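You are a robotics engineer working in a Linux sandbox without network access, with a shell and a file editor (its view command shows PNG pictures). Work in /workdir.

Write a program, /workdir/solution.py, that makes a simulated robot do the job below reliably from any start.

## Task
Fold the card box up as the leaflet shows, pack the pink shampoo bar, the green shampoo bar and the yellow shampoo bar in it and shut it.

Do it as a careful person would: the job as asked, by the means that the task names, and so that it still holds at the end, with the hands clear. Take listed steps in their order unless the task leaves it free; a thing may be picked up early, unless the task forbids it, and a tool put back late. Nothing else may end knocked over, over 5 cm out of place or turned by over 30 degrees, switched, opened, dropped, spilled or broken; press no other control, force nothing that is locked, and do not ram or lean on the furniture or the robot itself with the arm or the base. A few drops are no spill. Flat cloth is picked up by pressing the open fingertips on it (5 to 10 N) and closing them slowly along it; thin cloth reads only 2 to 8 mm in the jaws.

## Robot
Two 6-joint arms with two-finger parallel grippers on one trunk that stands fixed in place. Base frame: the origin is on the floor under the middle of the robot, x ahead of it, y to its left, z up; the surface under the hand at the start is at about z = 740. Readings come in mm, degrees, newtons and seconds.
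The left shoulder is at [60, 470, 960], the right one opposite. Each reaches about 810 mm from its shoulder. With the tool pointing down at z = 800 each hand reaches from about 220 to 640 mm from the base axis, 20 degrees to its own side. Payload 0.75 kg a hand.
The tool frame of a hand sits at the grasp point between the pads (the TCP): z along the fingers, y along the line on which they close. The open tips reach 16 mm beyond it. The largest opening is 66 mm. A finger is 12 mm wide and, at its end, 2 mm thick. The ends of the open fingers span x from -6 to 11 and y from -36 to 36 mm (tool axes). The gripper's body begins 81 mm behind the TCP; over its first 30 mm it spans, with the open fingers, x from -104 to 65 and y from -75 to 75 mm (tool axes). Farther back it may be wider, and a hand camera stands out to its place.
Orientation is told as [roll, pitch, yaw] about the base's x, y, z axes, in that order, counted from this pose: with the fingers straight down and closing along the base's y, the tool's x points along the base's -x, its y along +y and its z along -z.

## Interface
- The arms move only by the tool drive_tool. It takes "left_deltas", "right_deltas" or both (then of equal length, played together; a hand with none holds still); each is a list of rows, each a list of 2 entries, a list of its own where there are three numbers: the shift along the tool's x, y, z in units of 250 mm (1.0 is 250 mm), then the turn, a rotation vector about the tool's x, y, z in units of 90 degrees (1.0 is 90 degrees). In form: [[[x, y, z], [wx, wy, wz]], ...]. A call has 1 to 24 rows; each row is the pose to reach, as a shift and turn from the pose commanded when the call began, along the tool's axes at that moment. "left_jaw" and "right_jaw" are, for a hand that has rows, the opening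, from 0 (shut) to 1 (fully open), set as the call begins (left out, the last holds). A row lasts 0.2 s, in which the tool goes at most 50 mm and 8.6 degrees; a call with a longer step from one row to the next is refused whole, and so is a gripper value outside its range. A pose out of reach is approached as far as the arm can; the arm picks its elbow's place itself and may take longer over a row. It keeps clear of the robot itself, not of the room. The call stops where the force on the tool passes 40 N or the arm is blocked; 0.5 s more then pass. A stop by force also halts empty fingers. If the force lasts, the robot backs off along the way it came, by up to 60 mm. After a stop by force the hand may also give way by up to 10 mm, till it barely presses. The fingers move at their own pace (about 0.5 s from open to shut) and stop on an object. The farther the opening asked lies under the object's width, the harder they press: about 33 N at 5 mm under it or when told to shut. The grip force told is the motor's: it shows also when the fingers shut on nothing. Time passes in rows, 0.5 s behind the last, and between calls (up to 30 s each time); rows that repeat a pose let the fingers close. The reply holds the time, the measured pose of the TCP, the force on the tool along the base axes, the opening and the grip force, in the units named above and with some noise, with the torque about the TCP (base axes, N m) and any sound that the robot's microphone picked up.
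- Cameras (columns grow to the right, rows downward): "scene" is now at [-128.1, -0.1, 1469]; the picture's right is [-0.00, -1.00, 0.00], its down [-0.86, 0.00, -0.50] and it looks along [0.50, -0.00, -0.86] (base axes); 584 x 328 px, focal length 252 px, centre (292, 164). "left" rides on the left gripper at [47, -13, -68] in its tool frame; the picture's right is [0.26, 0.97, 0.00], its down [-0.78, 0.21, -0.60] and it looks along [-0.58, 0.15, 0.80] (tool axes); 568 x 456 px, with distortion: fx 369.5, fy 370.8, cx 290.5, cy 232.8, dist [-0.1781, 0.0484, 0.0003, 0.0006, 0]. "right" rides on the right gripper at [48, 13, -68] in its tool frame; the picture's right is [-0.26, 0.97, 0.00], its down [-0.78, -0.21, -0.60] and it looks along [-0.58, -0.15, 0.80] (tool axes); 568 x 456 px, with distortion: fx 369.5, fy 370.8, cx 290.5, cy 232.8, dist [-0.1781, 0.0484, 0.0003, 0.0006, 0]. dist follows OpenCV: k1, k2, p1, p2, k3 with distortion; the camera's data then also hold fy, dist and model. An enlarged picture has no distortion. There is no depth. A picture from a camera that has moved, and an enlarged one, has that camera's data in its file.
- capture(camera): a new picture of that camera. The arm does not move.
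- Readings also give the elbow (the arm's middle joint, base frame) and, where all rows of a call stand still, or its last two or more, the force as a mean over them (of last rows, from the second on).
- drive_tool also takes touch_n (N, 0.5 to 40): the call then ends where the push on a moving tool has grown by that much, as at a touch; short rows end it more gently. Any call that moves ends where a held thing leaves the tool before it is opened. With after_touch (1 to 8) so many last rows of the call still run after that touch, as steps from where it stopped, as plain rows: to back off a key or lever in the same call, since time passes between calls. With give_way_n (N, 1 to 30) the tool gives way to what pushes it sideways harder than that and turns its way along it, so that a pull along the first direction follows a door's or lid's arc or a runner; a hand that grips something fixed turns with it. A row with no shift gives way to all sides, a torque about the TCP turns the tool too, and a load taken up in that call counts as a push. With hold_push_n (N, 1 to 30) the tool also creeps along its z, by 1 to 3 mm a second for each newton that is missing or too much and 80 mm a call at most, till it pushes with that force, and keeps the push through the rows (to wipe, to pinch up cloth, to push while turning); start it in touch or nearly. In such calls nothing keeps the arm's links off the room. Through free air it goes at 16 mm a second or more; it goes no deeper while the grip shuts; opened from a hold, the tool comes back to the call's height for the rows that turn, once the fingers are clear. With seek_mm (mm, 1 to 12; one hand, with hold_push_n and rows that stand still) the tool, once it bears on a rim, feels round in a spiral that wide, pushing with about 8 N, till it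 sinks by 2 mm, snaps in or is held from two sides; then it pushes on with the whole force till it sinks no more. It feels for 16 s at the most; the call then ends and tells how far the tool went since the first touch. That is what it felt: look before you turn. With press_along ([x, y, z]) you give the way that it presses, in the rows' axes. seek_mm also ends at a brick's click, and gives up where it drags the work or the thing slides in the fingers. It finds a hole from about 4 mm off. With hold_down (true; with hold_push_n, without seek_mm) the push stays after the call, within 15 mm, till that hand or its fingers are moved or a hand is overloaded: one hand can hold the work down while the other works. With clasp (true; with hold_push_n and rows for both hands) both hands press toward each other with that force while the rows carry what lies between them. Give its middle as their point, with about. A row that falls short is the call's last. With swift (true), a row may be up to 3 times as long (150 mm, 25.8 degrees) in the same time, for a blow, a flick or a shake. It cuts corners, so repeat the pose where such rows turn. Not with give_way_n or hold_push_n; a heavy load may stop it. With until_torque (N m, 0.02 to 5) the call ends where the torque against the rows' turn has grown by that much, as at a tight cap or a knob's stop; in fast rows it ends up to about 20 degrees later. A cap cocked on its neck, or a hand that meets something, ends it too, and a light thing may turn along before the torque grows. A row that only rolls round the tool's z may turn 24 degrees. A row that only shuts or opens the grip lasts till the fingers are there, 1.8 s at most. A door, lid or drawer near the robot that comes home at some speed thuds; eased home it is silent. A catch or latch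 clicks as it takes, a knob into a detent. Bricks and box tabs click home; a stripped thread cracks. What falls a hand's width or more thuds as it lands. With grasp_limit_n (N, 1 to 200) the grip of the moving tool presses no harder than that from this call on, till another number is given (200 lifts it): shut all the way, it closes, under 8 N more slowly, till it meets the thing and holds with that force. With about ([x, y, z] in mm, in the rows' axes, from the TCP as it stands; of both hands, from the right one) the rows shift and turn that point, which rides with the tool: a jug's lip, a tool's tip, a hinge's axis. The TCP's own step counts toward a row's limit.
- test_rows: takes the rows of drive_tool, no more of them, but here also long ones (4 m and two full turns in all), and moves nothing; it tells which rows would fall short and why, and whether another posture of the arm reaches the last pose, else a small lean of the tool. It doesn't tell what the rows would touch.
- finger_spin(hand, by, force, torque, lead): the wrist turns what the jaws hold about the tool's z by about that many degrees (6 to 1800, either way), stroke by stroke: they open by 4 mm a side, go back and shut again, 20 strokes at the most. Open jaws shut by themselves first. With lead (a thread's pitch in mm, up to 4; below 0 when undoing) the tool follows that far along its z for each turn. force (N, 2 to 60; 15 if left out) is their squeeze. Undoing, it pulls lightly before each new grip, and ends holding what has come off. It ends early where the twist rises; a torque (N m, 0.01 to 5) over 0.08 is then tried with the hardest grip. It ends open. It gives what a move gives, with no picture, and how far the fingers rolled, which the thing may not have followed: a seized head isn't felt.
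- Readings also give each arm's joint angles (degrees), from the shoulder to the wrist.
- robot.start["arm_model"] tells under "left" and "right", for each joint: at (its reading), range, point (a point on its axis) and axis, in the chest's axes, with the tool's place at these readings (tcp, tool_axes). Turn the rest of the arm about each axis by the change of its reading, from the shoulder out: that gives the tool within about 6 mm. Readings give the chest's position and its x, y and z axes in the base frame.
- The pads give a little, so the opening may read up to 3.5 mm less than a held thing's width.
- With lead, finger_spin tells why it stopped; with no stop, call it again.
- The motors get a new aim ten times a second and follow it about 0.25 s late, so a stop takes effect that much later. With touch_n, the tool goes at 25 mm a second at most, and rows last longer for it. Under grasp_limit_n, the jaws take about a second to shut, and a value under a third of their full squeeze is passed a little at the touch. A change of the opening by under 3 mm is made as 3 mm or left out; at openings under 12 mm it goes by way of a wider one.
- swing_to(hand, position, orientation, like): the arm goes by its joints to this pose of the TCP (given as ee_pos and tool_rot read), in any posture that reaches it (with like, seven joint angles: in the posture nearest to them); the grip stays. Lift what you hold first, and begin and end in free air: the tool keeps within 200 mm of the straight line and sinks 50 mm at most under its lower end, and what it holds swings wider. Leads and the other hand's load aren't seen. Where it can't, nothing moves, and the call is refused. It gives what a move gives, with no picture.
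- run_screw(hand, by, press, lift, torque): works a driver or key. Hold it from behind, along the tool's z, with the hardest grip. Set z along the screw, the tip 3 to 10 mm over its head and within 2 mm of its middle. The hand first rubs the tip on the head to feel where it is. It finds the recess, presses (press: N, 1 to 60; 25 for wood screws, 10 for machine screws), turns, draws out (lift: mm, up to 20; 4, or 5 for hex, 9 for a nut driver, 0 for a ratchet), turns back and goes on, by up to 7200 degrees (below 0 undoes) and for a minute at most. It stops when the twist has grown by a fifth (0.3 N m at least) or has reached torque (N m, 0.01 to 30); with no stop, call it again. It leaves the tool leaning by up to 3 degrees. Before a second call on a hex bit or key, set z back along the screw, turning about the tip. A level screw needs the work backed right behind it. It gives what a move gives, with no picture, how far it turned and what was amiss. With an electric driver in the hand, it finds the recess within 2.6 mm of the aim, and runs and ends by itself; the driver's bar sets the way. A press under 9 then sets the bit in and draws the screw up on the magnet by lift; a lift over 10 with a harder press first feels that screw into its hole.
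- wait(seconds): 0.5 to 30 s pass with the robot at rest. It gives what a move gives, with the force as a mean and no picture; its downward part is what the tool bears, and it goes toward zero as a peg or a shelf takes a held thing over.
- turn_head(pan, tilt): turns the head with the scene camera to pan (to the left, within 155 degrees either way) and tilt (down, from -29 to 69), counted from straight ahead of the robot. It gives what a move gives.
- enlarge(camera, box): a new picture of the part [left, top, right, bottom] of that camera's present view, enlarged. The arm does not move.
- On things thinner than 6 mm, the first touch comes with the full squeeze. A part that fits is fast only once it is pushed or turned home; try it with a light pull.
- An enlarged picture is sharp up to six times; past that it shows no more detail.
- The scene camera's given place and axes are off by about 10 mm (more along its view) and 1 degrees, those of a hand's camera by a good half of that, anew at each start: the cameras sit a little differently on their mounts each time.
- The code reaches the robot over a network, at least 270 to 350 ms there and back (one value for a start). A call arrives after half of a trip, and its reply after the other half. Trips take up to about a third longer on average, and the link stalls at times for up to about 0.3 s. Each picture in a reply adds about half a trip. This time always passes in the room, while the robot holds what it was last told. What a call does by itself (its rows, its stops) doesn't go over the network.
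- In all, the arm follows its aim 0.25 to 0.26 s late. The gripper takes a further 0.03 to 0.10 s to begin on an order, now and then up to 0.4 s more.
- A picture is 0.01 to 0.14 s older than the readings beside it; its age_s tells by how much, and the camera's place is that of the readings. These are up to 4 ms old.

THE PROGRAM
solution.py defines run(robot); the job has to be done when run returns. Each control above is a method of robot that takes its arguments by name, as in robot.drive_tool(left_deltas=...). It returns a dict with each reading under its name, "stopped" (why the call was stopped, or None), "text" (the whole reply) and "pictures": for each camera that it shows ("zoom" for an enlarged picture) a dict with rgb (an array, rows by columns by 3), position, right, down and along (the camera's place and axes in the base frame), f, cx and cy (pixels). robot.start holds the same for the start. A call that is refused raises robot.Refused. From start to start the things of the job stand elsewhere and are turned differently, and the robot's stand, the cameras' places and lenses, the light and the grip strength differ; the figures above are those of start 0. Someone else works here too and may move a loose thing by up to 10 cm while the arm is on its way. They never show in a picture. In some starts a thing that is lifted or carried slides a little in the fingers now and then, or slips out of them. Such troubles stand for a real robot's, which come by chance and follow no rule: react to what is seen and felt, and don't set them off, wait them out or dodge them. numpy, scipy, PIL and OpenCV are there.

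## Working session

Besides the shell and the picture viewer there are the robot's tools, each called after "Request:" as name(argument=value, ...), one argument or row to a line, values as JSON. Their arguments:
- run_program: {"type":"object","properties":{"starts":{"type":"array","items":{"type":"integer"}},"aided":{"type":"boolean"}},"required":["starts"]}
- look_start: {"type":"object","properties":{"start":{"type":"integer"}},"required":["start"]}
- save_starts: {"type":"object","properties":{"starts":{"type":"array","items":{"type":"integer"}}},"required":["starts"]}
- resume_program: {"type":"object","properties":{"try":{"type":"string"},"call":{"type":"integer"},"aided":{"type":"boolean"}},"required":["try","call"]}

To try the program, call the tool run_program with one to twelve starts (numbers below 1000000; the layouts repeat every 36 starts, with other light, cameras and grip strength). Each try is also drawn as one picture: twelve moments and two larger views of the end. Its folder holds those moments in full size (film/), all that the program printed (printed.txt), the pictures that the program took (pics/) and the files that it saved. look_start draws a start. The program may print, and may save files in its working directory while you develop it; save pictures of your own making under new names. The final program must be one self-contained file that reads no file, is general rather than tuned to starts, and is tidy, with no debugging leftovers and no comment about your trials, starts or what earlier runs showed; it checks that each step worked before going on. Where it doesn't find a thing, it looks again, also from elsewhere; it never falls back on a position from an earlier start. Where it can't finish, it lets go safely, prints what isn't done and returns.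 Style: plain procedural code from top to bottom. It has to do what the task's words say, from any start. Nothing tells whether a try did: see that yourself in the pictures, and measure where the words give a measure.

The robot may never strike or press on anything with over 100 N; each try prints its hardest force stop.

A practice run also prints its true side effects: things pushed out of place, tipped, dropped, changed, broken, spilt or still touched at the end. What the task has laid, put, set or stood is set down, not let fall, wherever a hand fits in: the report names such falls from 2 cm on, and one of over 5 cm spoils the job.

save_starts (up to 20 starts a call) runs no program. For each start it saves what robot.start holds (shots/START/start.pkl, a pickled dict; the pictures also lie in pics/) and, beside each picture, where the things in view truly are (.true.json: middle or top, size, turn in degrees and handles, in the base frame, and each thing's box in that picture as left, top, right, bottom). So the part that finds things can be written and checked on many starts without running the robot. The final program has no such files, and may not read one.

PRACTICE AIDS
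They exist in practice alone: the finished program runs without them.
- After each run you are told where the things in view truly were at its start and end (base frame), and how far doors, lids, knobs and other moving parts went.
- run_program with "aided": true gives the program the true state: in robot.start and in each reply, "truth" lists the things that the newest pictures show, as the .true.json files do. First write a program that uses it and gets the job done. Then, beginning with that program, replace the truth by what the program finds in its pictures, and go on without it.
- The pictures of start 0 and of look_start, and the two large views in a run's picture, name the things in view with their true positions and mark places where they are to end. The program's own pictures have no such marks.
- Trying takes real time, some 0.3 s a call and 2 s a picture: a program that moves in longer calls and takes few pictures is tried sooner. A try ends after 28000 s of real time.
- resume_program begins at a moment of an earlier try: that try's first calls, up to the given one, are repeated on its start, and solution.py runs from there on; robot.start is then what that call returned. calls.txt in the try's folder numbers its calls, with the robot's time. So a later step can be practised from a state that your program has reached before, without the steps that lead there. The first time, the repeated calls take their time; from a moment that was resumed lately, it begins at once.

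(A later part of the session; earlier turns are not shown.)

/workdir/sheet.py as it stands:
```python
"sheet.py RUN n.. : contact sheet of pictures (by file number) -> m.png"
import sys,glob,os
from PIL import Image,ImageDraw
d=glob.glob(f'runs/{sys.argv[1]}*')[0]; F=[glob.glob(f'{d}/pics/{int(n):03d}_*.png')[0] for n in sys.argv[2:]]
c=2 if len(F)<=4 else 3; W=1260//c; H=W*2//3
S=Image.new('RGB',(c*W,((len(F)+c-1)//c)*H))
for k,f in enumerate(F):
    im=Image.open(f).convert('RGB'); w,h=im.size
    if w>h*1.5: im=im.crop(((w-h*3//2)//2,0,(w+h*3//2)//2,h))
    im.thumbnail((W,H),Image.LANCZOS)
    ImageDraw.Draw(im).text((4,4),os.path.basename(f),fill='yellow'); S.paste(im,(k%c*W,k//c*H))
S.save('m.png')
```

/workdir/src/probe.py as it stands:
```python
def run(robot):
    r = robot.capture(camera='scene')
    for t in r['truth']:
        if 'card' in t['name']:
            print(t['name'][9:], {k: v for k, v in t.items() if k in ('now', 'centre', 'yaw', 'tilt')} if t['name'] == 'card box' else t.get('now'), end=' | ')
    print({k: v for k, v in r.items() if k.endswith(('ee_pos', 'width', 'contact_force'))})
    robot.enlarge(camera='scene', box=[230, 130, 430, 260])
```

Request:
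resume_program(
  try="109_start226",
  call=610,
  aided=true,
)

```text
start 226: the program ran to its end; ended at 1439 s after 2 calls; force stops 0; side effects: bar box lid is still touched; bar box roll is still touched; picture: runs/112_start226/film.png
truly, at the start (base frame, mm): card box middle [337.0, -142.0, 741.0], turned -168.0 degrees; shampoo bar middle [442.0, 337.0, 759.0], turned -148.0 degrees; card box inside top [337.0, -143.0, 743.0], turned -168.0 degrees; shampoo bar middle [482.0, 256.0, 759.0], turned -162.0 degrees; shampoo bar middle [522.0, 175.0, 759.0], turned -151.0 degrees; drying board middle [482.0, 256.0, 744.0], turned -154.0 degrees; card box front wall middle [318.0, -49.0, 741.0], turned to -0.0 degrees (shut 90.0, open 0.0); card box wall top middle [313.0, -24.0, 741.0], turned to -0.0 degrees (shut 90.0, open 0.0); card box inner wall middle [308.0, 1.0, 741.0], turned to 0.0 degrees (shut 90.0, open 0.0); card box right front ear middle [201.0, -71.0, 741.0], turned to -0.0 degrees (shut 90.0, open 0.0); card box right side middle [220.0, -166.0, 741.0], turned to 0.0 degrees (shut 90.0, open 0.0); card box left front ear middle [434.0, -23.0, 741.0], turned to -0.0 degrees (shut 90.0, open 0.0); card box left side middle [454.0, -118.0, 741.0], turned to 0.0 degrees (shut 90.0, open 0.0); card box back wall middle [356.0, -234.0, 741.0], turned to -0.0 degrees (shut 90.0, open 0.0); card box right back ear middle [239.0, -258.0, 741.0], turned to 0.0 degrees (shut 90.0, open 0.0); card box left back ear middle [472.0, -209.0, 741.0], turned to 0.0 degrees (shut 90.0, open 0.0)
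truly, at the end (base frame, mm): card box middle [331.0, -60.0, 743.0], turned 180.0 degrees; shampoo bar middle [442.0, 337.0, 759.0], turned -148.0 degrees; card box inside top [331.0, -62.0, 744.0], turned 180.0 degrees; shampoo bar middle [482.0, 256.0, 759.0], turned -162.0 degrees; shampoo bar middle [522.0, 175.0, 759.0], turned -151.0 degrees; card box wall top middle [332.0, 9.0, 787.0], turned to 88.5 degrees (shut 90.0, open 0.0); card box lid flap middle [331.0, -77.0, 920.0], turned to 66.3 degrees (shut 90.0, open 0.0); card box inner wall middle [332.0, 5.0, 765.0], turned to 90.6 degrees (shut 90.0, open 0.0); card box front wall middle [332.0, 12.0, 764.0], turned to 90.1 degrees (shut 90.0, open 0.0); card box lid middle [331.0, -113.0, 853.0], turned to 13.9 degrees (shut 90.0, open 0.0); card box left side middle [428.0, -61.0, 765.0], turned to 89.1 degrees (shut 90.0, open 0.0); card box left lid wing middle [421.0, -96.0, 851.0], turned to 95.1 degrees (shut 90.0, open 0.0); card box right side middle [235.0, -59.0, 765.0], turned to 90.0 degrees (shut 90.0, open 0.0); card box right lid wing middle [240.0, -95.0, 851.0], turned to 93.6 degrees (shut 90.0, open 0.0); card box back wall middle [331.0, -131.0, 767.0], turned to 90.6 degrees (shut 90.0, open 0.0); card box left back ear middle [402.0, -128.0, 767.0], turned to 90.5 degrees (shut 90.0, open 0.0)
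truly, parts that move: card box front wall turns from 90 (shut) to 0 (open) degrees: -0 at the start, -0 to 90.1 on the way, 90.1 at the end; card box wall top turns from 90 (shut) to 0 (open) degrees: -0 at the start, -0 to 88.5 on the way, 88.5 at the end; card box inner wall turns from 90 (shut) to 0 (open) degrees: 0 at the start, 0 to 91.5 on the way, 90.6 at the end; card box right front ear turns from 90 (shut) to 0 (open) degrees: -0 at the start, -0 to -0 on the way, -0 at the end; card box right side turns from 90 (shut) to 0 (open) degrees: 0 at the start, 0 to 90 on the way, 90 at the end; card box left front ear turns from 90 (shut) to 0 (open) degrees: -0 at the start, -0 to -0 on the way, -0 at the end; card box left side turns from 90 (shut) to 0 (open) degrees: 0 at the start, 0 to 89.1 on the way, 89.1 at the end; card box back wall turns from 90 (shut) to 0 (open) degrees: -0 at the start, -0 to 90.6 on the way, 90.6 at the end
 {'centre': [331.0, -60.0, 743.0], 'yaw': 180.0, 'tilt': 1} | inside None | wall top 88.5 | lid flap 66.3 | inner wall 90.6 | front wall 90.0 | lid 13.9 | left side 89.1 | left lid wing 95.1 | right side 90.0 | right lid wing 93.6 | back wall 90.6 | left back ear 90.5 | {}
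```

```bash
cd /workdir; python3 sheet.py 109_start226 764 766 796 799 809 827 > /dev/null; awk '$1>=684' runs/109_start226/calls.txt | awk '{printf "%s %s %s; ", $1,$2,substr($4,1,5)}'
```

```text
684 1563.6 drive; 685 1564.0 captu; 686 1566.0 drive; 687 1567.3 drive; 688 1567.7 captu; 689 1570.4 drive; 690 1571.8 drive; 691 1573.6 drive; 692 1575.5 drive; 693 1581.2 drive; 694 1582.5 drive; 695 1582.9 enlar; 696 1583.6 enlar; 697 1584.4 enlar; 698 1585.0 enlar; 699 1585.7 enlar; 700 1586.3 enlar; 701 1586.9 enlar; 702 1592.4 drive; 703 1592.8 captu; 704 1594.8 drive; 705 1596.5 drive; 706 1598.8 drive; 707 1601.3 drive; 708 1606.2 drive; 709 1607.9 drive; 710 1609.6 drive; 711 1611.3 drive; 712 1612.6 drive; 713 1613.9 drive; 714 1615.2 drive; 715 1616.5 drive; 716 1617.8 drive; 717 1619.0 drive; 718 1620.4 drive; 719 1621.6 drive; 720 1622.9 drive; 721 1624.2 drive; 722 1625.5 drive; 723 1627.2 drive; 724 1629.0 drive; 725 1632.9 drive; 726 1637.0 drive; 727 1638.1 drive; 728 1639.2 drive; 729 1640.6 drive; 730 1645.2 drive; 731 1651.0 wait; 732 1651.4 enlar; 733 1653.4 swing; 734 1654.5 swing; 735 1654.9 enlar; 736 1656.2 enlar; 737 1657.0 enlar; 738 1658.2 enlar; 739 1665.4 drive; 740 1665.8 captu; 741 1670.5 drive; 742 1670.9 captu; 743 1676.1 drive; 744 1680.9 drive; 745 1681.3 captu; 746 1683.5 drive; 747 1685.1 drive; 748 1687.5 drive; 749 1688.5 drive; 750 1689.6 drive; 751 1692.1 drive; 752 1693.2 drive; 753 1694.3 drive; 754 1696.6 drive; 755 1697.8 drive; 756 1699.3 drive; 757 1700.5 drive; 758 1702.2 drive; 759 1703.4 swing; 760 1705.3 drive; 761 1709.6 drive; 762 1710.8 swing; 763 1711.1 enlar; 764 1711.9 enlar; 765 1712.8 enlar; 766 1715.1 swing; 767 1716.3 swing; 768 1716.7 enlar; 769 1717.4 enlar; 770 1718.4 enlar; 771 1720.7 swing; 772 1721.8 swing;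 773 1722.9 drive; 
```

View /workdir/m.png

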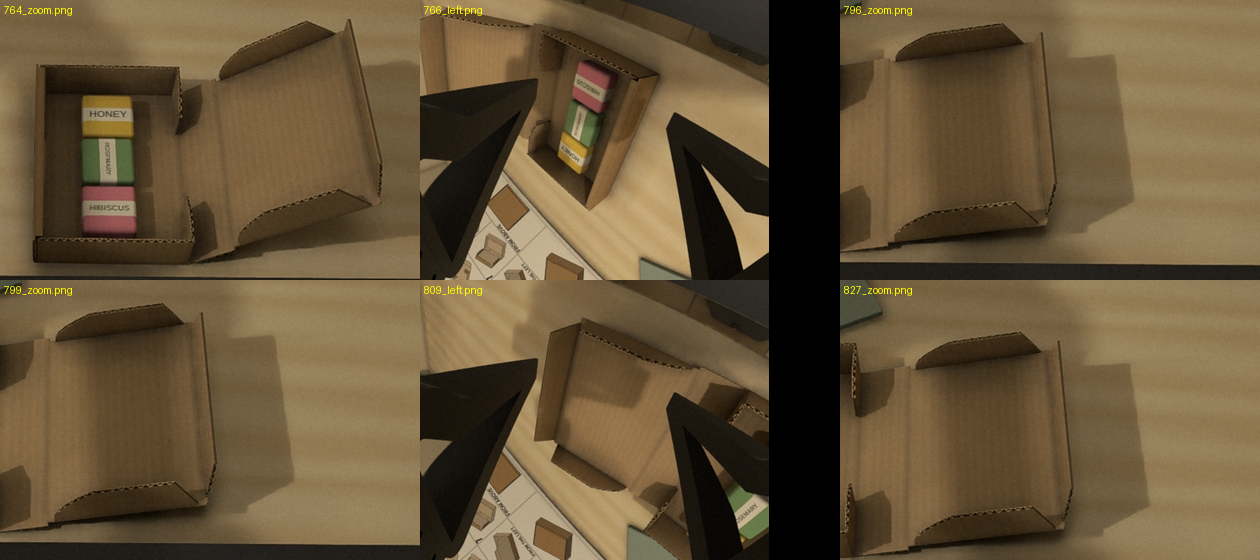

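```bash
cd /workdir; cat > solution.py <<'E'
def run(robot):
    print({k: v for k, v in robot.start.items() if k.endswith(('ee_pos', 'width', 'contact_force', 'tool_rot'))})
    robot.capture(camera='left')
    robot.enlarge(camera='scene', box=[200, 130, 400, 260])
E
cp solution.py src/probe.py
```

```text
(no output)
```

Request:
resume_program(
  try="109_start226",
  call=707,
  aided=true,
)

```text
start 226: the program ran to its end; ended at 1603 s after 2 calls; force stops 0; side effects: bar box roll is still touched; picture: runs/113_start226/film.png
truly, at the start (base frame, mm): card box middle [337.0, -142.0, 741.0], turned -168.0 degrees; shampoo bar middle [442.0, 337.0, 759.0], turned -148.0 degrees; card box inside top [337.0, -143.0, 743.0], turned -168.0 degrees; shampoo bar middle [482.0, 256.0, 759.0], turned -162.0 degrees; shampoo bar middle [522.0, 175.0, 759.0], turned -151.0 degrees; drying board middle [482.0, 256.0, 744.0], turned -154.0 degrees; card box front wall middle [318.0, -49.0, 741.0], turned to -0.0 degrees (shut 90.0, open 0.0); card box wall top middle [313.0, -24.0, 741.0], turned to -0.0 degrees (shut 90.0, open 0.0); card box inner wall middle [308.0, 1.0, 741.0], turned to 0.0 degrees (shut 90.0, open 0.0); card box right front ear middle [201.0, -71.0, 741.0], turned to -0.0 degrees (shut 90.0, open 0.0); card box right side middle [220.0, -166.0, 741.0], turned to 0.0 degrees (shut 90.0, open 0.0); card box left front ear middle [434.0, -23.0, 741.0], turned to -0.0 degrees (shut 90.0, open 0.0); card box left side middle [454.0, -118.0, 741.0], turned to 0.0 degrees (shut 90.0, open 0.0); card box back wall middle [356.0, -234.0, 741.0], turned to -0.0 degrees (shut 90.0, open 0.0); card box right back ear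 middle [239.0, -258.0, 741.0], turned to 0.0 degrees (shut 90.0, open 0.0); card box left back ear middle [472.0, -209.0, 741.0], turned to 0.0 degrees (shut 90.0, open 0.0)
truly, at the end (base frame, mm): card box middle [331.0, -60.0, 741.0], turned 180.0 degrees; shampoo bar middle [279.0, -56.0, 754.0], turned -90.0 degrees; card box inside top [331.0, -62.0, 743.0], turned 180.0 degrees; shampoo bar middle [335.0, -58.0, 754.0], turned -180.0 degrees; shampoo bar middle [385.0, -59.0, 754.0], turned -90.0 degrees; card box wall top middle [332.0, 9.0, 787.0], turned to 89.0 degrees (shut 90.0, open 0.0); card box front wall middle [332.0, 12.0, 764.0], turned to 89.3 degrees (shut 90.0, open 0.0); card box inner wall middle [332.0, 5.0, 765.0], turned to 90.1 degrees (shut 90.0, open 0.0); card box lid flap middle [330.0, -268.0, 868.0], turned to 65.1 degrees (shut 90.0, open 0.0); card box left front ear middle [400.0, 8.0, 764.0], turned to 89.6 degrees (shut 90.0, open 0.0); card box left side middle [428.0, -61.0, 764.0], turned to 89.1 degrees (shut 90.0, open 0.0); card box right side middle [235.0, -59.0, 764.0], turned to 90.0 degrees (shut 90.0, open 0.0); card box lid middle [330.0, -220.0, 810.0], turned to -0.8 degrees (shut 90.0, open 0.0); card box left back ear middle [402.0, -128.0, 764.0], turned to 90.5 degrees (shut 90.0, open 0.0); card box right back ear middle [260.0, -127.0, 764.0], turned to 90.5 degrees (shut 90.0, open 0.0); card box left lid wing middle [421.0, -212.0, 825.0], turned to 95.1 degrees (shut 90.0, open 0.0)
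truly, parts that move: card box front wall turns from 90 (shut) to 0 (open) degrees: -0 at the start, -0 to 90.1 on the way, 89.3 at the end; card box wall top turns from 90 (shut) to 0 (open) degrees: -0 at the start, -0 to 89 on the way, 89 at the end; card box inner wall turns from 90 (shut) to 0 (open) degrees: 0 at the start, 0 to 90.6 on the way, 90.1 at the end; card box right front ear turns from 90 (shut) to 0 (open) degrees: -0 at the start, -0 to -0 on the way, -0 at the end; card box right side turns from 90 (shut) to 0 (open) degrees: 0 at the start, 0 to 90 on the way, 90 at the end; card box left front ear turns from 90 (shut) to 0 (open) degrees: -0 at the start, -0 to 89.6 on the way, 89.6 at the end; card box left side turns from 90 (shut) to 0 (open) degrees: 0 at the start, 0 to 89.1 on the way, 89.1 at the end; card box back wall turns from 90 (shut) to 0 (open) degrees: -0 at the start, -0 to 90.6 on the way, 38.3 at the end
{'left_ee_pos': [337.3, 15.5, 804.4], 'left_tool_rot': [-46.4, 0.0, 0.2], 'left_contact_force': [-0.6, 0.9, 9.0], 'left_width': 7.7, 'right_ee_pos': [324.0, -331.4, 902.1], 'right_tool_rot': [39.9, 2.4, -0.6], 'right_contact_force': [1.4, -1.3, 2.4], 'right_width': 65.9}
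```

```bash
cd /workdir; ls runs/113_start226/pics; python3 - <<'E'
from PIL import Image
import glob
F=sorted(f for f in glob.glob('runs/113_start226/pics/*.png') if '/000' not in f)
S=Image.new('RGB',(1200,460))
for k,f in enumerate(F): S.paste(Image.open(f).convert('RGB'),(580*k,0))
S.save('m.png')
E
```

```text
776_left.json
776_left.png
777_zoom.json
777_zoom.png
```

View /workdir/m.png

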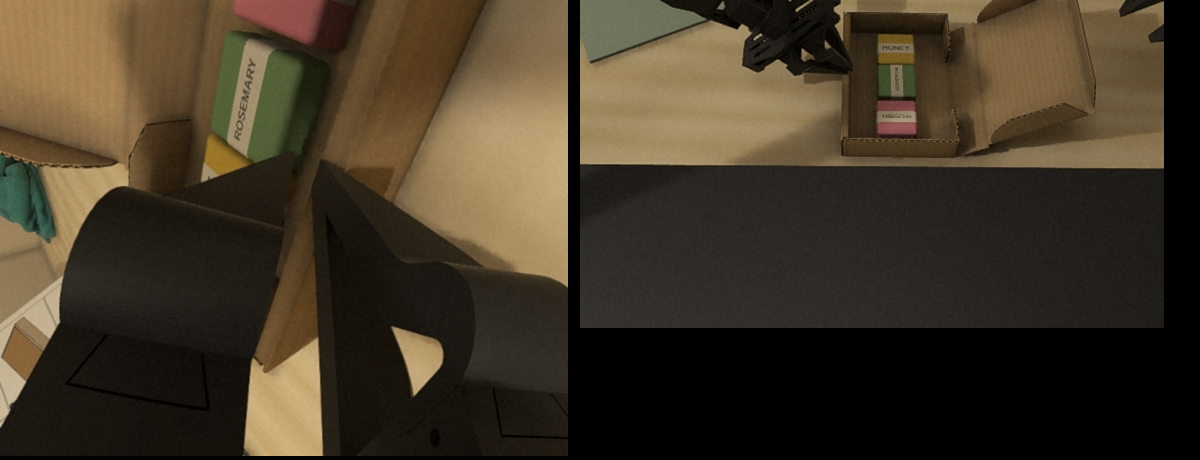

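Request:
resume_program(
  try="109_start226",
  call=708,
  aided=true,
)

```text
start 226: the program ran to its end; ended at 1608 s after 2 calls; force stops 0; side effects: bar box roll is still touched; bar box lid is still touched; picture: runs/114_start226/film.png
truly, at the start (base frame, mm): card box middle [337.0, -142.0, 741.0], turned -168.0 degrees; shampoo bar middle [442.0, 337.0, 759.0], turned -148.0 degrees; card box inside top [337.0, -143.0, 743.0], turned -168.0 degrees; shampoo bar middle [482.0, 256.0, 759.0], turned -162.0 degrees; shampoo bar middle [522.0, 175.0, 759.0], turned -151.0 degrees; drying board middle [482.0, 256.0, 744.0], turned -154.0 degrees; card box front wall middle [318.0, -49.0, 741.0], turned to -0.0 degrees (shut 90.0, open 0.0); card box wall top middle [313.0, -24.0, 741.0], turned to -0.0 degrees (shut 90.0, open 0.0); card box inner wall middle [308.0, 1.0, 741.0], turned to 0.0 degrees (shut 90.0, open 0.0); card box right front ear middle [201.0, -71.0, 741.0], turned to -0.0 degrees (shut 90.0, open 0.0); card box right side middle [220.0, -166.0, 741.0], turned to 0.0 degrees (shut 90.0, open 0.0); card box left front ear middle [434.0, -23.0, 741.0], turned to -0.0 degrees (shut 90.0, open 0.0); card box left side middle [454.0, -118.0, 741.0], turned to 0.0 degrees (shut 90.0, open 0.0); card box back wall middle [356.0, -234.0, 741.0], turned to -0.0 degrees (shut 90.0, open 0.0); card box right back ear middle [239.0, -258.0, 741.0], turned to 0.0 degrees (shut 90.0, open 0.0); card box left back ear middle [472.0, -209.0, 741.0], turned to 0.0 degrees (shut 90.0, open 0.0)
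truly, at the end (base frame, mm): card box middle [331.0, -60.0, 741.0], turned 180.0 degrees; shampoo bar middle [279.0, -56.0, 754.0], turned -90.0 degrees; card box inside top [331.0, -61.0, 743.0], turned 180.0 degrees; shampoo bar middle [335.0, -58.0, 754.0], turned -180.0 degrees; shampoo bar middle [386.0, -59.0, 754.0], turned -90.0 degrees; card box wall top middle [332.0, 9.0, 787.0], turned to 89.1 degrees (shut 90.0, open 0.0); card box lid flap middle [331.0, -27.0, 879.0], turned to 72.7 degrees (shut 90.0, open 0.0); card box front wall middle [332.0, 12.0, 764.0], turned to 89.4 degrees (shut 90.0, open 0.0); card box inner wall middle [332.0, 5.0, 765.0], turned to 90.0 degrees (shut 90.0, open 0.0); card box lid middle [331.0, -87.0, 837.0], turned to 40.6 degrees (shut 90.0, open 0.0); card box right lid wing middle [240.0, -72.0, 828.0], turned to 93.6 degrees (shut 90.0, open 0.0); card box left lid wing middle [422.0, -73.0, 828.0], turned to 95.1 degrees (shut 90.0, open 0.0); card box left side middle [428.0, -60.0, 764.0], turned to 89.1 degrees (shut 90.0, open 0.0); card box right side middle [235.0, -59.0, 764.0], turned to 90.0 degrees (shut 90.0, open 0.0); card box back wall middle [331.0, -131.0, 764.0], turned to 90.6 degrees (shut 90.0, open 0.0); card box left back ear middle [402.0, -128.0, 764.0], turned to 90.5 degrees (shut 90.0, open 0.0)
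truly, parts that move: card box front wall turns from 90 (shut) to 0 (open) degrees: -0 at the start, -0 to 89.4 on the way, 89.4 at the end; card box wall top turns from 90 (shut) to 0 (open) degrees: -0 at the start, -0 to 89.1 on the way, 89.1 at the end; card box inner wall turns from 90 (shut) to 0 (open) degrees: 0 at the start, 0 to 90 on the way, 90 at the end; card box right front ear turns from 90 (shut) to 0 (open) degrees: -0 at the start, -0 to -0 on the way, -0 at the end; card box right side turns from 90 (shut) to 0 (open) degrees: 0 at the start, 0 to 90 on the way, 90 at the end; card box left front ear turns from 90 (shut) to 0 (open) degrees: -0 at the start, -0 to -0 on the way, -0 at the end; card box left side turns from 90 (shut) to 0 (open) degrees: 0 at the start, 0 to 89.1 on the way, 89.1 at the end; card box back wall turns from 90 (shut) to 0 (open) degrees: -0 at the start, -0 to 90.6 on the way, 90.6 at the end
{'left_ee_pos': [337.3, 15.4, 804.4], 'left_tool_rot': [-46.3, -0.1, 0.1], 'left_contact_force': [-0.3, 1.4, 9.4], 'left_width': 8.0, 'right_ee_pos': [325.3, -58.2, 886.1], 'right_tool_rot': [40.7, 0.8, -0.6], 'right_contact_force': [-0.3, -1.6, 4.0], 'right_width': 65.9}
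```

Request:
resume_program(
  try="109_start226",
  call=719,
  aided=true,
)

```text
start 226: the program ran to its end; ended at 1623 s after 2 calls; force stops 0; side effects: bar box roll is still touched; bar box lid is still touched; bar box flap is still touched; picture: runs/115_start226/film.png
truly, at the start (base frame, mm): card box middle [337.0, -142.0, 741.0], turned -168.0 degrees; shampoo bar middle [442.0, 337.0, 759.0], turned -148.0 degrees; card box inside top [337.0, -143.0, 743.0], turned -168.0 degrees; shampoo bar middle [482.0, 256.0, 759.0], turned -162.0 degrees; shampoo bar middle [522.0, 175.0, 759.0], turned -151.0 degrees; drying board middle [482.0, 256.0, 744.0], turned -154.0 degrees; card box front wall middle [318.0, -49.0, 741.0], turned to -0.0 degrees (shut 90.0, open 0.0); card box wall top middle [313.0, -24.0, 741.0], turned to -0.0 degrees (shut 90.0, open 0.0); card box inner wall middle [308.0, 1.0, 741.0], turned to 0.0 degrees (shut 90.0, open 0.0); card box right front ear middle [201.0, -71.0, 741.0], turned to -0.0 degrees (shut 90.0, open 0.0); card box right side middle [220.0, -166.0, 741.0], turned to 0.0 degrees (shut 90.0, open 0.0); card box left front ear middle [434.0, -23.0, 741.0], turned to -0.0 degrees (shut 90.0, open 0.0); card box left side middle [454.0, -118.0, 741.0], turned to 0.0 degrees (shut 90.0, open 0.0); card box back wall middle [356.0, -234.0, 741.0], turned to -0.0 degrees (shut 90.0, open 0.0); card box right back ear middle [239.0, -258.0, 741.0], turned to 0.0 degrees (shut 90.0, open 0.0); card box left back ear middle [472.0, -209.0, 741.0], turned to 0.0 degrees (shut 90.0, open 0.0)
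truly, at the end (base frame, mm): card box middle [333.0, -58.0, 741.0], turned 180.0 degrees; shampoo bar middle [281.0, -54.0, 754.0], turned -90.0 degrees; shampoo bar middle [337.0, -55.0, 754.0], turned -180.0 degrees; shampoo bar middle [388.0, -56.0, 754.0], turned -90.0 degrees; card box lid middle [333.0, -64.0, 799.0], turned to 78.2 degrees (shut 90.0, open 0.0); card box wall top middle [333.0, 11.0, 786.0], turned to 91.7 degrees (shut 90.0, open 0.0); card box lid flap middle [333.0, -5.0, 795.0], turned to 121.9 degrees (shut 90.0, open 0.0); card box front wall middle [333.0, 14.0, 764.0], turned to 89.3 degrees (shut 90.0, open 0.0); card box inner wall middle [333.0, 7.0, 764.0], turned to 87.4 degrees (shut 90.0, open 0.0); card box back wall middle [333.0, -129.0, 764.0], turned to 90.7 degrees (shut 90.0, open 0.0); card box right lid wing middle [242.0, -57.0, 783.0], turned to 93.6 degrees (shut 90.0, open 0.0); card box left lid wing middle [424.0, -58.0, 783.0], turned to 95.1 degrees (shut 90.0, open 0.0); card box right side middle [237.0, -58.0, 764.0], turned to 89.9 degrees (shut 90.0, open 0.0); card box left side middle [430.0, -58.0, 764.0], turned to 89.5 degrees (shut 90.0, open 0.0); drying board middle [482.0, 256.0, 744.0], turned -154.0 degrees; box leaflet middle [720.0, -94.0, 873.0], turned -94.0 degrees
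truly, parts that move: card box front wall turns from 90 (shut) to 0 (open) degrees: -0 at the start, -0 to 90.6 on the way, 89.3 at the end; card box wall top turns from 90 (shut) to 0 (open) degrees: -0 at the start, -0 to 91.7 on the way, 91.7 at the end; card box inner wall turns from 90 (shut) to 0 (open) degrees: 0 at the start, 0 to 87.4 on the way, 87.4 at the end; card box right front ear turns from 90 (shut) to 0 (open) degrees: -0 at the start, -0 to -0 on the way, -0 at the end; card box right side turns from 90 (shut) to 0 (open) degrees: 0 at the start, 0 to 90 on the way, 89.9 at the end; card box left front ear turns from 90 (shut) to 0 (open) degrees: -0 at the start, -0 to -0 on the way, -0 at the end; card box left side turns from 90 (shut) to 0 (open) degrees: 0 at the start, 0 to 89.5 on the way, 89.5 at the end; card box back wall turns from 90 (shut) to 0 (open) degrees: -0 at the start, -0 to 90.7 on the way, 90.7 at the end
{'left_ee_pos': [339.3, 15.1, 805.8], 'left_tool_rot': [-43.0, -0.1, 0.6], 'left_contact_force': [2.7, 0.8, 5.3], 'left_width': 11.5, 'right_ee_pos': [324.7, -63.1, 812.3], 'right_tool_rot': [45.3, 1.0, 0.2], 'right_contact_force': [-8.0, -13.2, 16.1], 'right_width': 0.0}
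```

```bash
cd /workdir; cat > pr.py <<'E'
from PIL import Image
import glob,sys
F=sorted(f for a in sys.argv[1:] for f in glob.glob(f'runs/{a}*/pics/*.png') if '/000' not in f)
S=Image.new('RGB',(1170,456*((len(F)+1)//2)))
for k,f in enumerate(F): S.paste(Image.open(f).convert('RGB'),(580*(k%2),456*(k//2)))
S.save('m.png')
E
python3 pr.py 114 115
```

```text
(no output)
```

View /workdir/m.png

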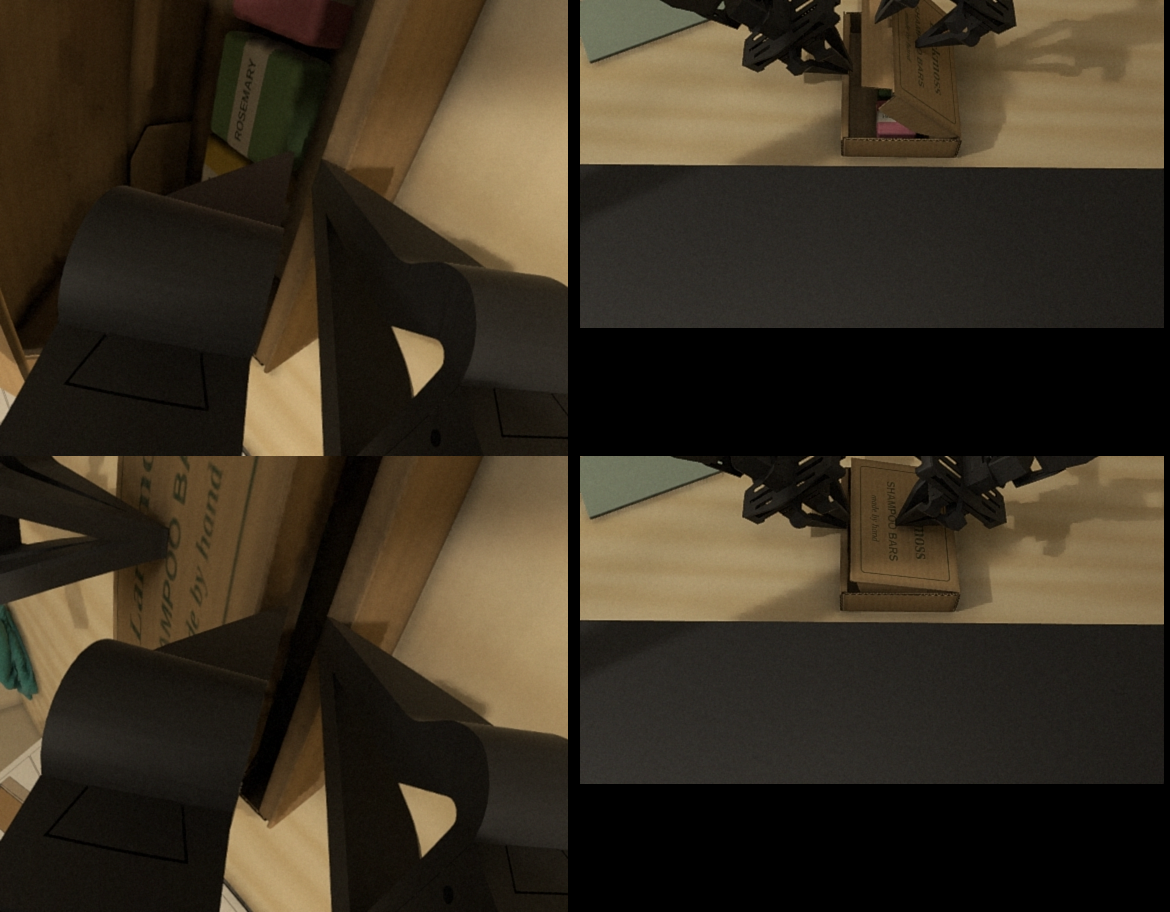

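Request:
resume_program(
  try="109_start226",
  call=722,
  aided=true,
)

```text
start 226: the program ran to its end; ended at 1627 s after 2 calls; force stops 0; side effects: bar box lid is still touched; picture: runs/116_start226/film.png
truly, at the start (base frame, mm): card box middle [337.0, -142.0, 741.0], turned -168.0 degrees; shampoo bar middle [442.0, 337.0, 759.0], turned -148.0 degrees; card box inside top [337.0, -143.0, 743.0], turned -168.0 degrees; shampoo bar middle [482.0, 256.0, 759.0], turned -162.0 degrees; shampoo bar middle [522.0, 175.0, 759.0], turned -151.0 degrees; drying board middle [482.0, 256.0, 744.0], turned -154.0 degrees; card box front wall middle [318.0, -49.0, 741.0], turned to -0.0 degrees (shut 90.0, open 0.0); card box wall top middle [313.0, -24.0, 741.0], turned to -0.0 degrees (shut 90.0, open 0.0); card box inner wall middle [308.0, 1.0, 741.0], turned to 0.0 degrees (shut 90.0, open 0.0); card box right front ear middle [201.0, -71.0, 741.0], turned to -0.0 degrees (shut 90.0, open 0.0); card box right side middle [220.0, -166.0, 741.0], turned to 0.0 degrees (shut 90.0, open 0.0); card box left front ear middle [434.0, -23.0, 741.0], turned to -0.0 degrees (shut 90.0, open 0.0); card box left side middle [454.0, -118.0, 741.0], turned to 0.0 degrees (shut 90.0, open 0.0); card box back wall middle [356.0, -234.0, 741.0], turned to -0.0 degrees (shut 90.0, open 0.0); card box right back ear middle [239.0, -258.0, 741.0], turned to 0.0 degrees (shut 90.0, open 0.0); card box left back ear middle [472.0, -209.0, 741.0], turned to 0.0 degrees (shut 90.0, open 0.0)
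truly, at the end (base frame, mm): card box middle [333.0, -54.0, 741.0], turned -179.0 degrees; card box inside top [333.0, -56.0, 743.0], turned -179.0 degrees; card box lid middle [333.0, -60.0, 783.0], turned to 94.2 degrees (shut 90.0, open 0.0); card box wall top middle [332.0, 15.0, 786.0], turned to 91.9 degrees (shut 90.0, open 0.0); card box front wall middle [332.0, 18.0, 764.0], turned to 89.4 degrees (shut 90.0, open 0.0); card box inner wall middle [332.0, 11.0, 764.0], turned to 87.3 degrees (shut 90.0, open 0.0); card box lid flap middle [332.0, 7.0, 762.0], turned to 85.6 degrees (shut 90.0, open 0.0); card box back wall middle [334.0, -126.0, 764.0], turned to 88.7 degrees (shut 90.0, open 0.0); card box right lid wing middle [242.0, -59.0, 766.0], turned to 93.4 degrees (shut 90.0, open 0.0); card box right side middle [237.0, -55.0, 764.0], turned to 89.9 degrees (shut 90.0, open 0.0); card box left side middle [430.0, -52.0, 764.0], turned to 89.7 degrees (shut 90.0, open 0.0); drying board middle [482.0, 256.0, 744.0], turned -154.0 degrees; box leaflet middle [720.0, -94.0, 873.0], turned -94.0 degrees
truly, parts that move: card box front wall turns from 90 (shut) to 0 (open) degrees: -0 at the start, -0 to 89.4 on the way, 89.4 at the end; card box wall top turns from 90 (shut) to 0 (open) degrees: -0 at the start, -0 to 91.9 on the way, 91.9 at the end; card box inner wall turns from 90 (shut) to 0 (open) degrees: 0 at the start, 0 to 87.4 on the way, 87.3 at the end; card box right front ear turns from 90 (shut) to 0 (open) degrees: -0 at the start, -0 to -0 on the way, -0 at the end; card box right side turns from 90 (shut) to 0 (open) degrees: 0 at the start, 0 to 89.9 on the way, 89.9 at the end; card box left front ear turns from 90 (shut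) to 0 (open) degrees: -0 at the start, -0 to -0 on the way, -0 at the end; card box left side turns from 90 (shut) to 0 (open) degrees: 0 at the start, 0 to 89.7 on the way, 89.7 at the end; card box back wall turns from 90 (shut) to 0 (open) degrees: -0 at the start, -0 to 88.7 on the way, 88.7 at the end
{'left_ee_pos': [337.0, 24.7, 810.1], 'left_tool_rot': [-43.6, 0.2, 0.3], 'left_contact_force': [4.7, -5.3, -3.6], 'left_width': 14.7, 'right_ee_pos': [324.4, -61.5, 794.4], 'right_tool_rot': [44.9, 1.1, 0.1], 'right_contact_force': [-3.1, -4.7, 10.0], 'right_width': 0.0}
```

Request:
resume_program(
  try="109_start226",
  call=723,
  aided=true,
)

```text
start 226: the program ran to its end; ended at 1629 s after 2 calls; force stops 0; side effects: bar box lid is still touched; picture: runs/117_start226/film.png
truly, at the start (base frame, mm): card box middle [337.0, -142.0, 741.0], turned -168.0 degrees; shampoo bar middle [442.0, 337.0, 759.0], turned -148.0 degrees; card box inside top [337.0, -143.0, 743.0], turned -168.0 degrees; shampoo bar middle [482.0, 256.0, 759.0], turned -162.0 degrees; shampoo bar middle [522.0, 175.0, 759.0], turned -151.0 degrees; drying board middle [482.0, 256.0, 744.0], turned -154.0 degrees; card box front wall middle [318.0, -49.0, 741.0], turned to -0.0 degrees (shut 90.0, open 0.0); card box wall top middle [313.0, -24.0, 741.0], turned to -0.0 degrees (shut 90.0, open 0.0); card box inner wall middle [308.0, 1.0, 741.0], turned to 0.0 degrees (shut 90.0, open 0.0); card box right front ear middle [201.0, -71.0, 741.0], turned to -0.0 degrees (shut 90.0, open 0.0); card box right side middle [220.0, -166.0, 741.0], turned to 0.0 degrees (shut 90.0, open 0.0); card box left front ear middle [434.0, -23.0, 741.0], turned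 to -0.0 degrees (shut 90.0, open 0.0); card box left side middle [454.0, -118.0, 741.0], turned to 0.0 degrees (shut 90.0, open 0.0); card box back wall middle [356.0, -234.0, 741.0], turned to -0.0 degrees (shut 90.0, open 0.0); card box right back ear middle [239.0, -258.0, 741.0], turned to 0.0 degrees (shut 90.0, open 0.0); card box left back ear middle [472.0, -209.0, 741.0], turned to 0.0 degrees (shut 90.0, open 0.0)
truly, at the end (base frame, mm): card box middle [333.0, -54.0, 741.0], turned -179.0 degrees; card box inside top [333.0, -56.0, 743.0], turned -179.0 degrees; card box lid middle [333.0, -60.0, 783.0], turned to 93.9 degrees (shut 90.0, open 0.0); card box back wall middle [334.0, -126.0, 764.0], turned to 88.9 degrees (shut 90.0, open 0.0); card box lid flap middle [332.0, 7.0, 762.0], turned to 85.9 degrees (shut 90.0, open 0.0); card box wall top middle [332.0, 15.0, 786.0], turned to 91.9 degrees (shut 90.0, open 0.0); card box inner wall middle [332.0, 11.0, 764.0], turned to 87.3 degrees (shut 90.0, open 0.0); card box front wall middle [332.0, 18.0, 764.0], turned to 89.4 degrees (shut 90.0, open 0.0); card box right lid wing middle [242.0, -59.0, 766.0], turned to 93.4 degrees (shut 90.0, open 0.0); card box right side middle [237.0, -55.0, 764.0], turned to 89.9 degrees (shut 90.0, open 0.0); card box left side middle [430.0, -52.0, 764.0], turned to 89.7 degrees (shut 90.0, open 0.0); drying board middle [482.0, 256.0, 744.0], turned -154.0 degrees; box leaflet middle [720.0, -94.0, 873.0], turned -94.0 degrees
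truly, parts that move: card box front wall turns from 90 (shut) to 0 (open) degrees: -0 at the start, -0 to 89.4 on the way, 89.4 at the end; card box wall top turns from 90 (shut) to 0 (open) degrees: -0 at the start, -0 to 91.9 on the way, 91.9 at the end; card box inner wall turns from 90 (shut) to 0 (open) degrees: 0 at the start, 0 to 87.4 on the way, 87.3 at the end; card box right front ear turns from 90 (shut) to 0 (open) degrees: -0 at the start, -0 to -0 on the way, -0 at the end; card box right side turns from 90 (shut) to 0 (open) degrees: 0 at the start, 0 to 89.9 on the way, 89.9 at the end; card box left front ear turns from 90 (shut) to 0 (open) degrees: -0 at the start, -0 to -0 on the way, -0 at the end; card box left side turns from 90 (shut) to 0 (open) degrees: 0 at the start, 0 to 89.7 on the way, 89.7 at the end; card box back wall turns from 90 (shut) to 0 (open) degrees: -0 at the start, -0 to 88.9 on the way, 88.9 at the end
{'left_ee_pos': [336.7, 91.2, 853.7], 'left_tool_rot': [-42.7, 0.1, 0.1], 'left_contact_force': [4.8, -4.9, -3.2], 'left_width': 14.7, 'right_ee_pos': [324.3, -61.2, 794.5], 'right_tool_rot': [44.9, 1.1, 0.1], 'right_contact_force': [-3.1, -4.4, 8.8], 'right_width': 0.0}
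```

```bash
cd /workdir; python3 pr.py 116 117
```

```text
(no output)
```

View /workdir/m.png

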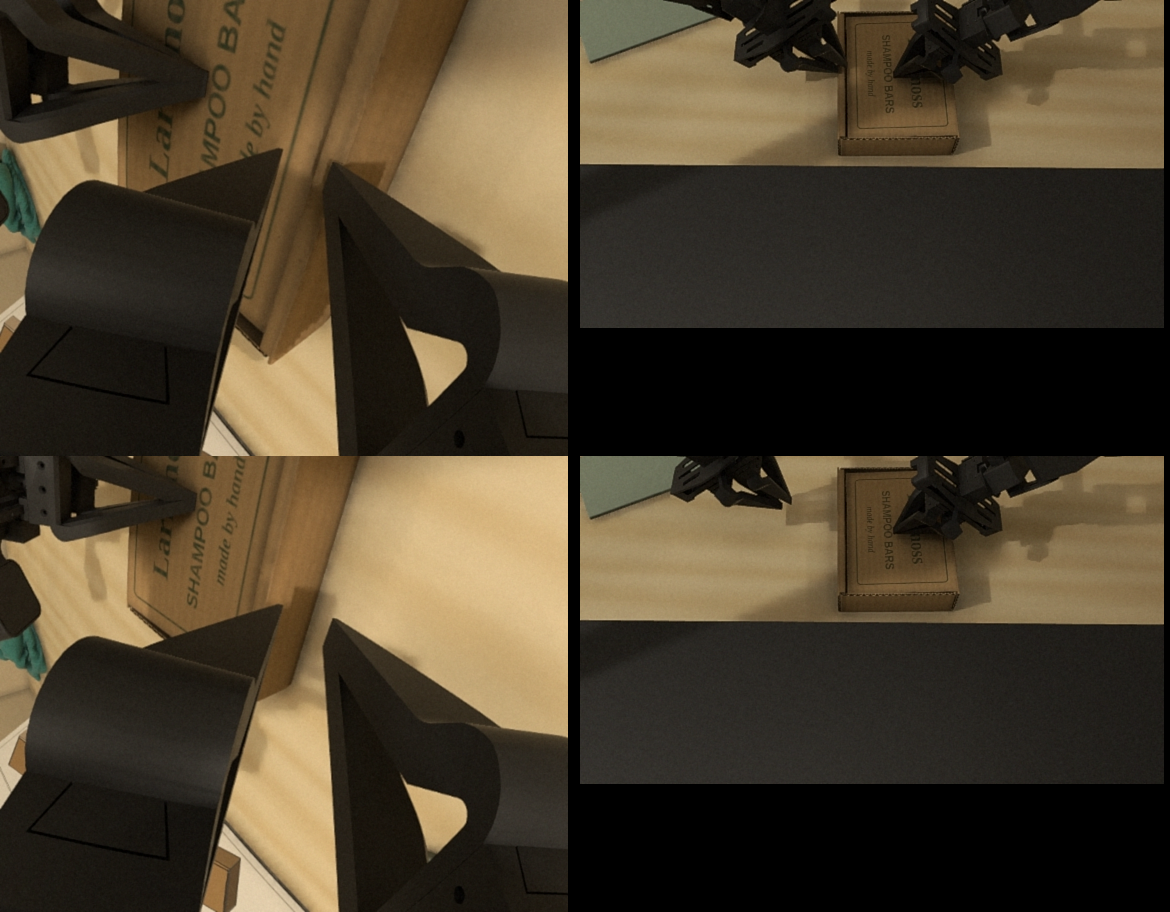

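Request:
resume_program(
  try="109_start226",
  call=731,
  aided=true,
)

```text
start 226: the program ran to its end; ended at 1653 s after 2 calls; force stops 0; side effects: none; picture: runs/118_start226/film.png
truly, at the start (base frame, mm): card box middle [337.0, -142.0, 741.0], turned -168.0 degrees; shampoo bar middle [442.0, 337.0, 759.0], turned -148.0 degrees; card box inside top [337.0, -143.0, 743.0], turned -168.0 degrees; shampoo bar middle [482.0, 256.0, 759.0], turned -162.0 degrees; shampoo bar middle [522.0, 175.0, 759.0], turned -151.0 degrees; drying board middle [482.0, 256.0, 744.0], turned -154.0 degrees; card box front wall middle [318.0, -49.0, 741.0], turned to -0.0 degrees (shut 90.0, open 0.0); card box wall top middle [313.0, -24.0, 741.0], turned to -0.0 degrees (shut 90.0, open 0.0); card box inner wall middle [308.0, 1.0, 741.0], turned to 0.0 degrees (shut 90.0, open 0.0); card box right front ear middle [201.0, -71.0, 741.0], turned to -0.0 degrees (shut 90.0, open 0.0); card box right side middle [220.0, -166.0, 741.0], turned to 0.0 degrees (shut 90.0, open 0.0); card box left front ear middle [434.0, -23.0, 741.0], turned to -0.0 degrees (shut 90.0, open 0.0); card box left side middle [454.0, -118.0, 741.0], turned to 0.0 degrees (shut 90.0, open 0.0); card box back wall middle [356.0, -234.0, 741.0], turned to -0.0 degrees (shut 90.0, open 0.0); card box right back ear middle [239.0, -258.0, 741.0], turned to 0.0 degrees (shut 90.0, open 0.0); card box left back ear middle [472.0, -209.0, 741.0], turned to 0.0 degrees (shut 90.0, open 0.0)
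truly, at the end (base frame, mm): card box middle [333.0, -54.0, 741.0], turned -179.0 degrees; drying board middle [482.0, 256.0, 744.0], turned -154.0 degrees; card box back wall middle [335.0, -126.0, 764.0], turned to 87.3 degrees (shut 90.0, open 0.0)
truly, parts that move: card box front wall turns from 90 (shut) to 0 (open) degrees: -0 at the start, -0 to 89.4 on the way, 89.4 at the end; card box wall top turns from 90 (shut) to 0 (open) degrees: -0 at the start, -0 to 91.9 on the way, 91.9 at the end; card box inner wall turns from 90 (shut) to 0 (open) degrees: 0 at the start, 0 to 87.4 on the way, 87.2 at the end; card box right front ear turns from 90 (shut) to 0 (open) degrees: -0 at the start, -0 to -0 on the way, -0 at the end; card box right side turns from 90 (shut) to 0 (open) degrees: 0 at the start, 0 to 89.9 on the way, 89.9 at the end; card box left front ear turns from 90 (shut) to 0 (open) degrees: -0 at the start, -0 to -0 on the way, -0 at the end; card box left side turns from 90 (shut) to 0 (open) degrees: 0 at the start, 0 to 89.7 on the way, 89.6 at the end; card box back wall turns from 90 (shut) to 0 (open) degrees: -0 at the start, -0 to 87.3 on the way, 87.3 at the end
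{'left_ee_pos': [307.7, 469.4, 1029.9], 'left_tool_rot': [-0.7, -0.1, 0.1], 'left_contact_force': [2.5, -0.2, 0.5], 'left_width': 65.9, 'right_ee_pos': [309.7, -473.3, 1030.2], 'right_tool_rot': [-2.4, 0.1, -1.8], 'right_contact_force': [5.0, 0.4, 1.5], 'right_width': 65.9}
```

```bash
cd /workdir; python3 - <<'E'
from PIL import Image
S=Image.new('RGB',(1170,700))
for k,f in enumerate(['runs/109_start226/film/10_1472s.png','runs/109_start226/film/11_1723s.png','runs/109_start226/pics/801_zoom.png','runs/109_start226/pics/829_zoom.png']):
    im=Image.open(f).convert('RGB'); im.thumbnail((584,350)); S.paste(im,(585*(k%2),350*(k//2)))
S.save('m.png')
E
```

```text
(no output)
```

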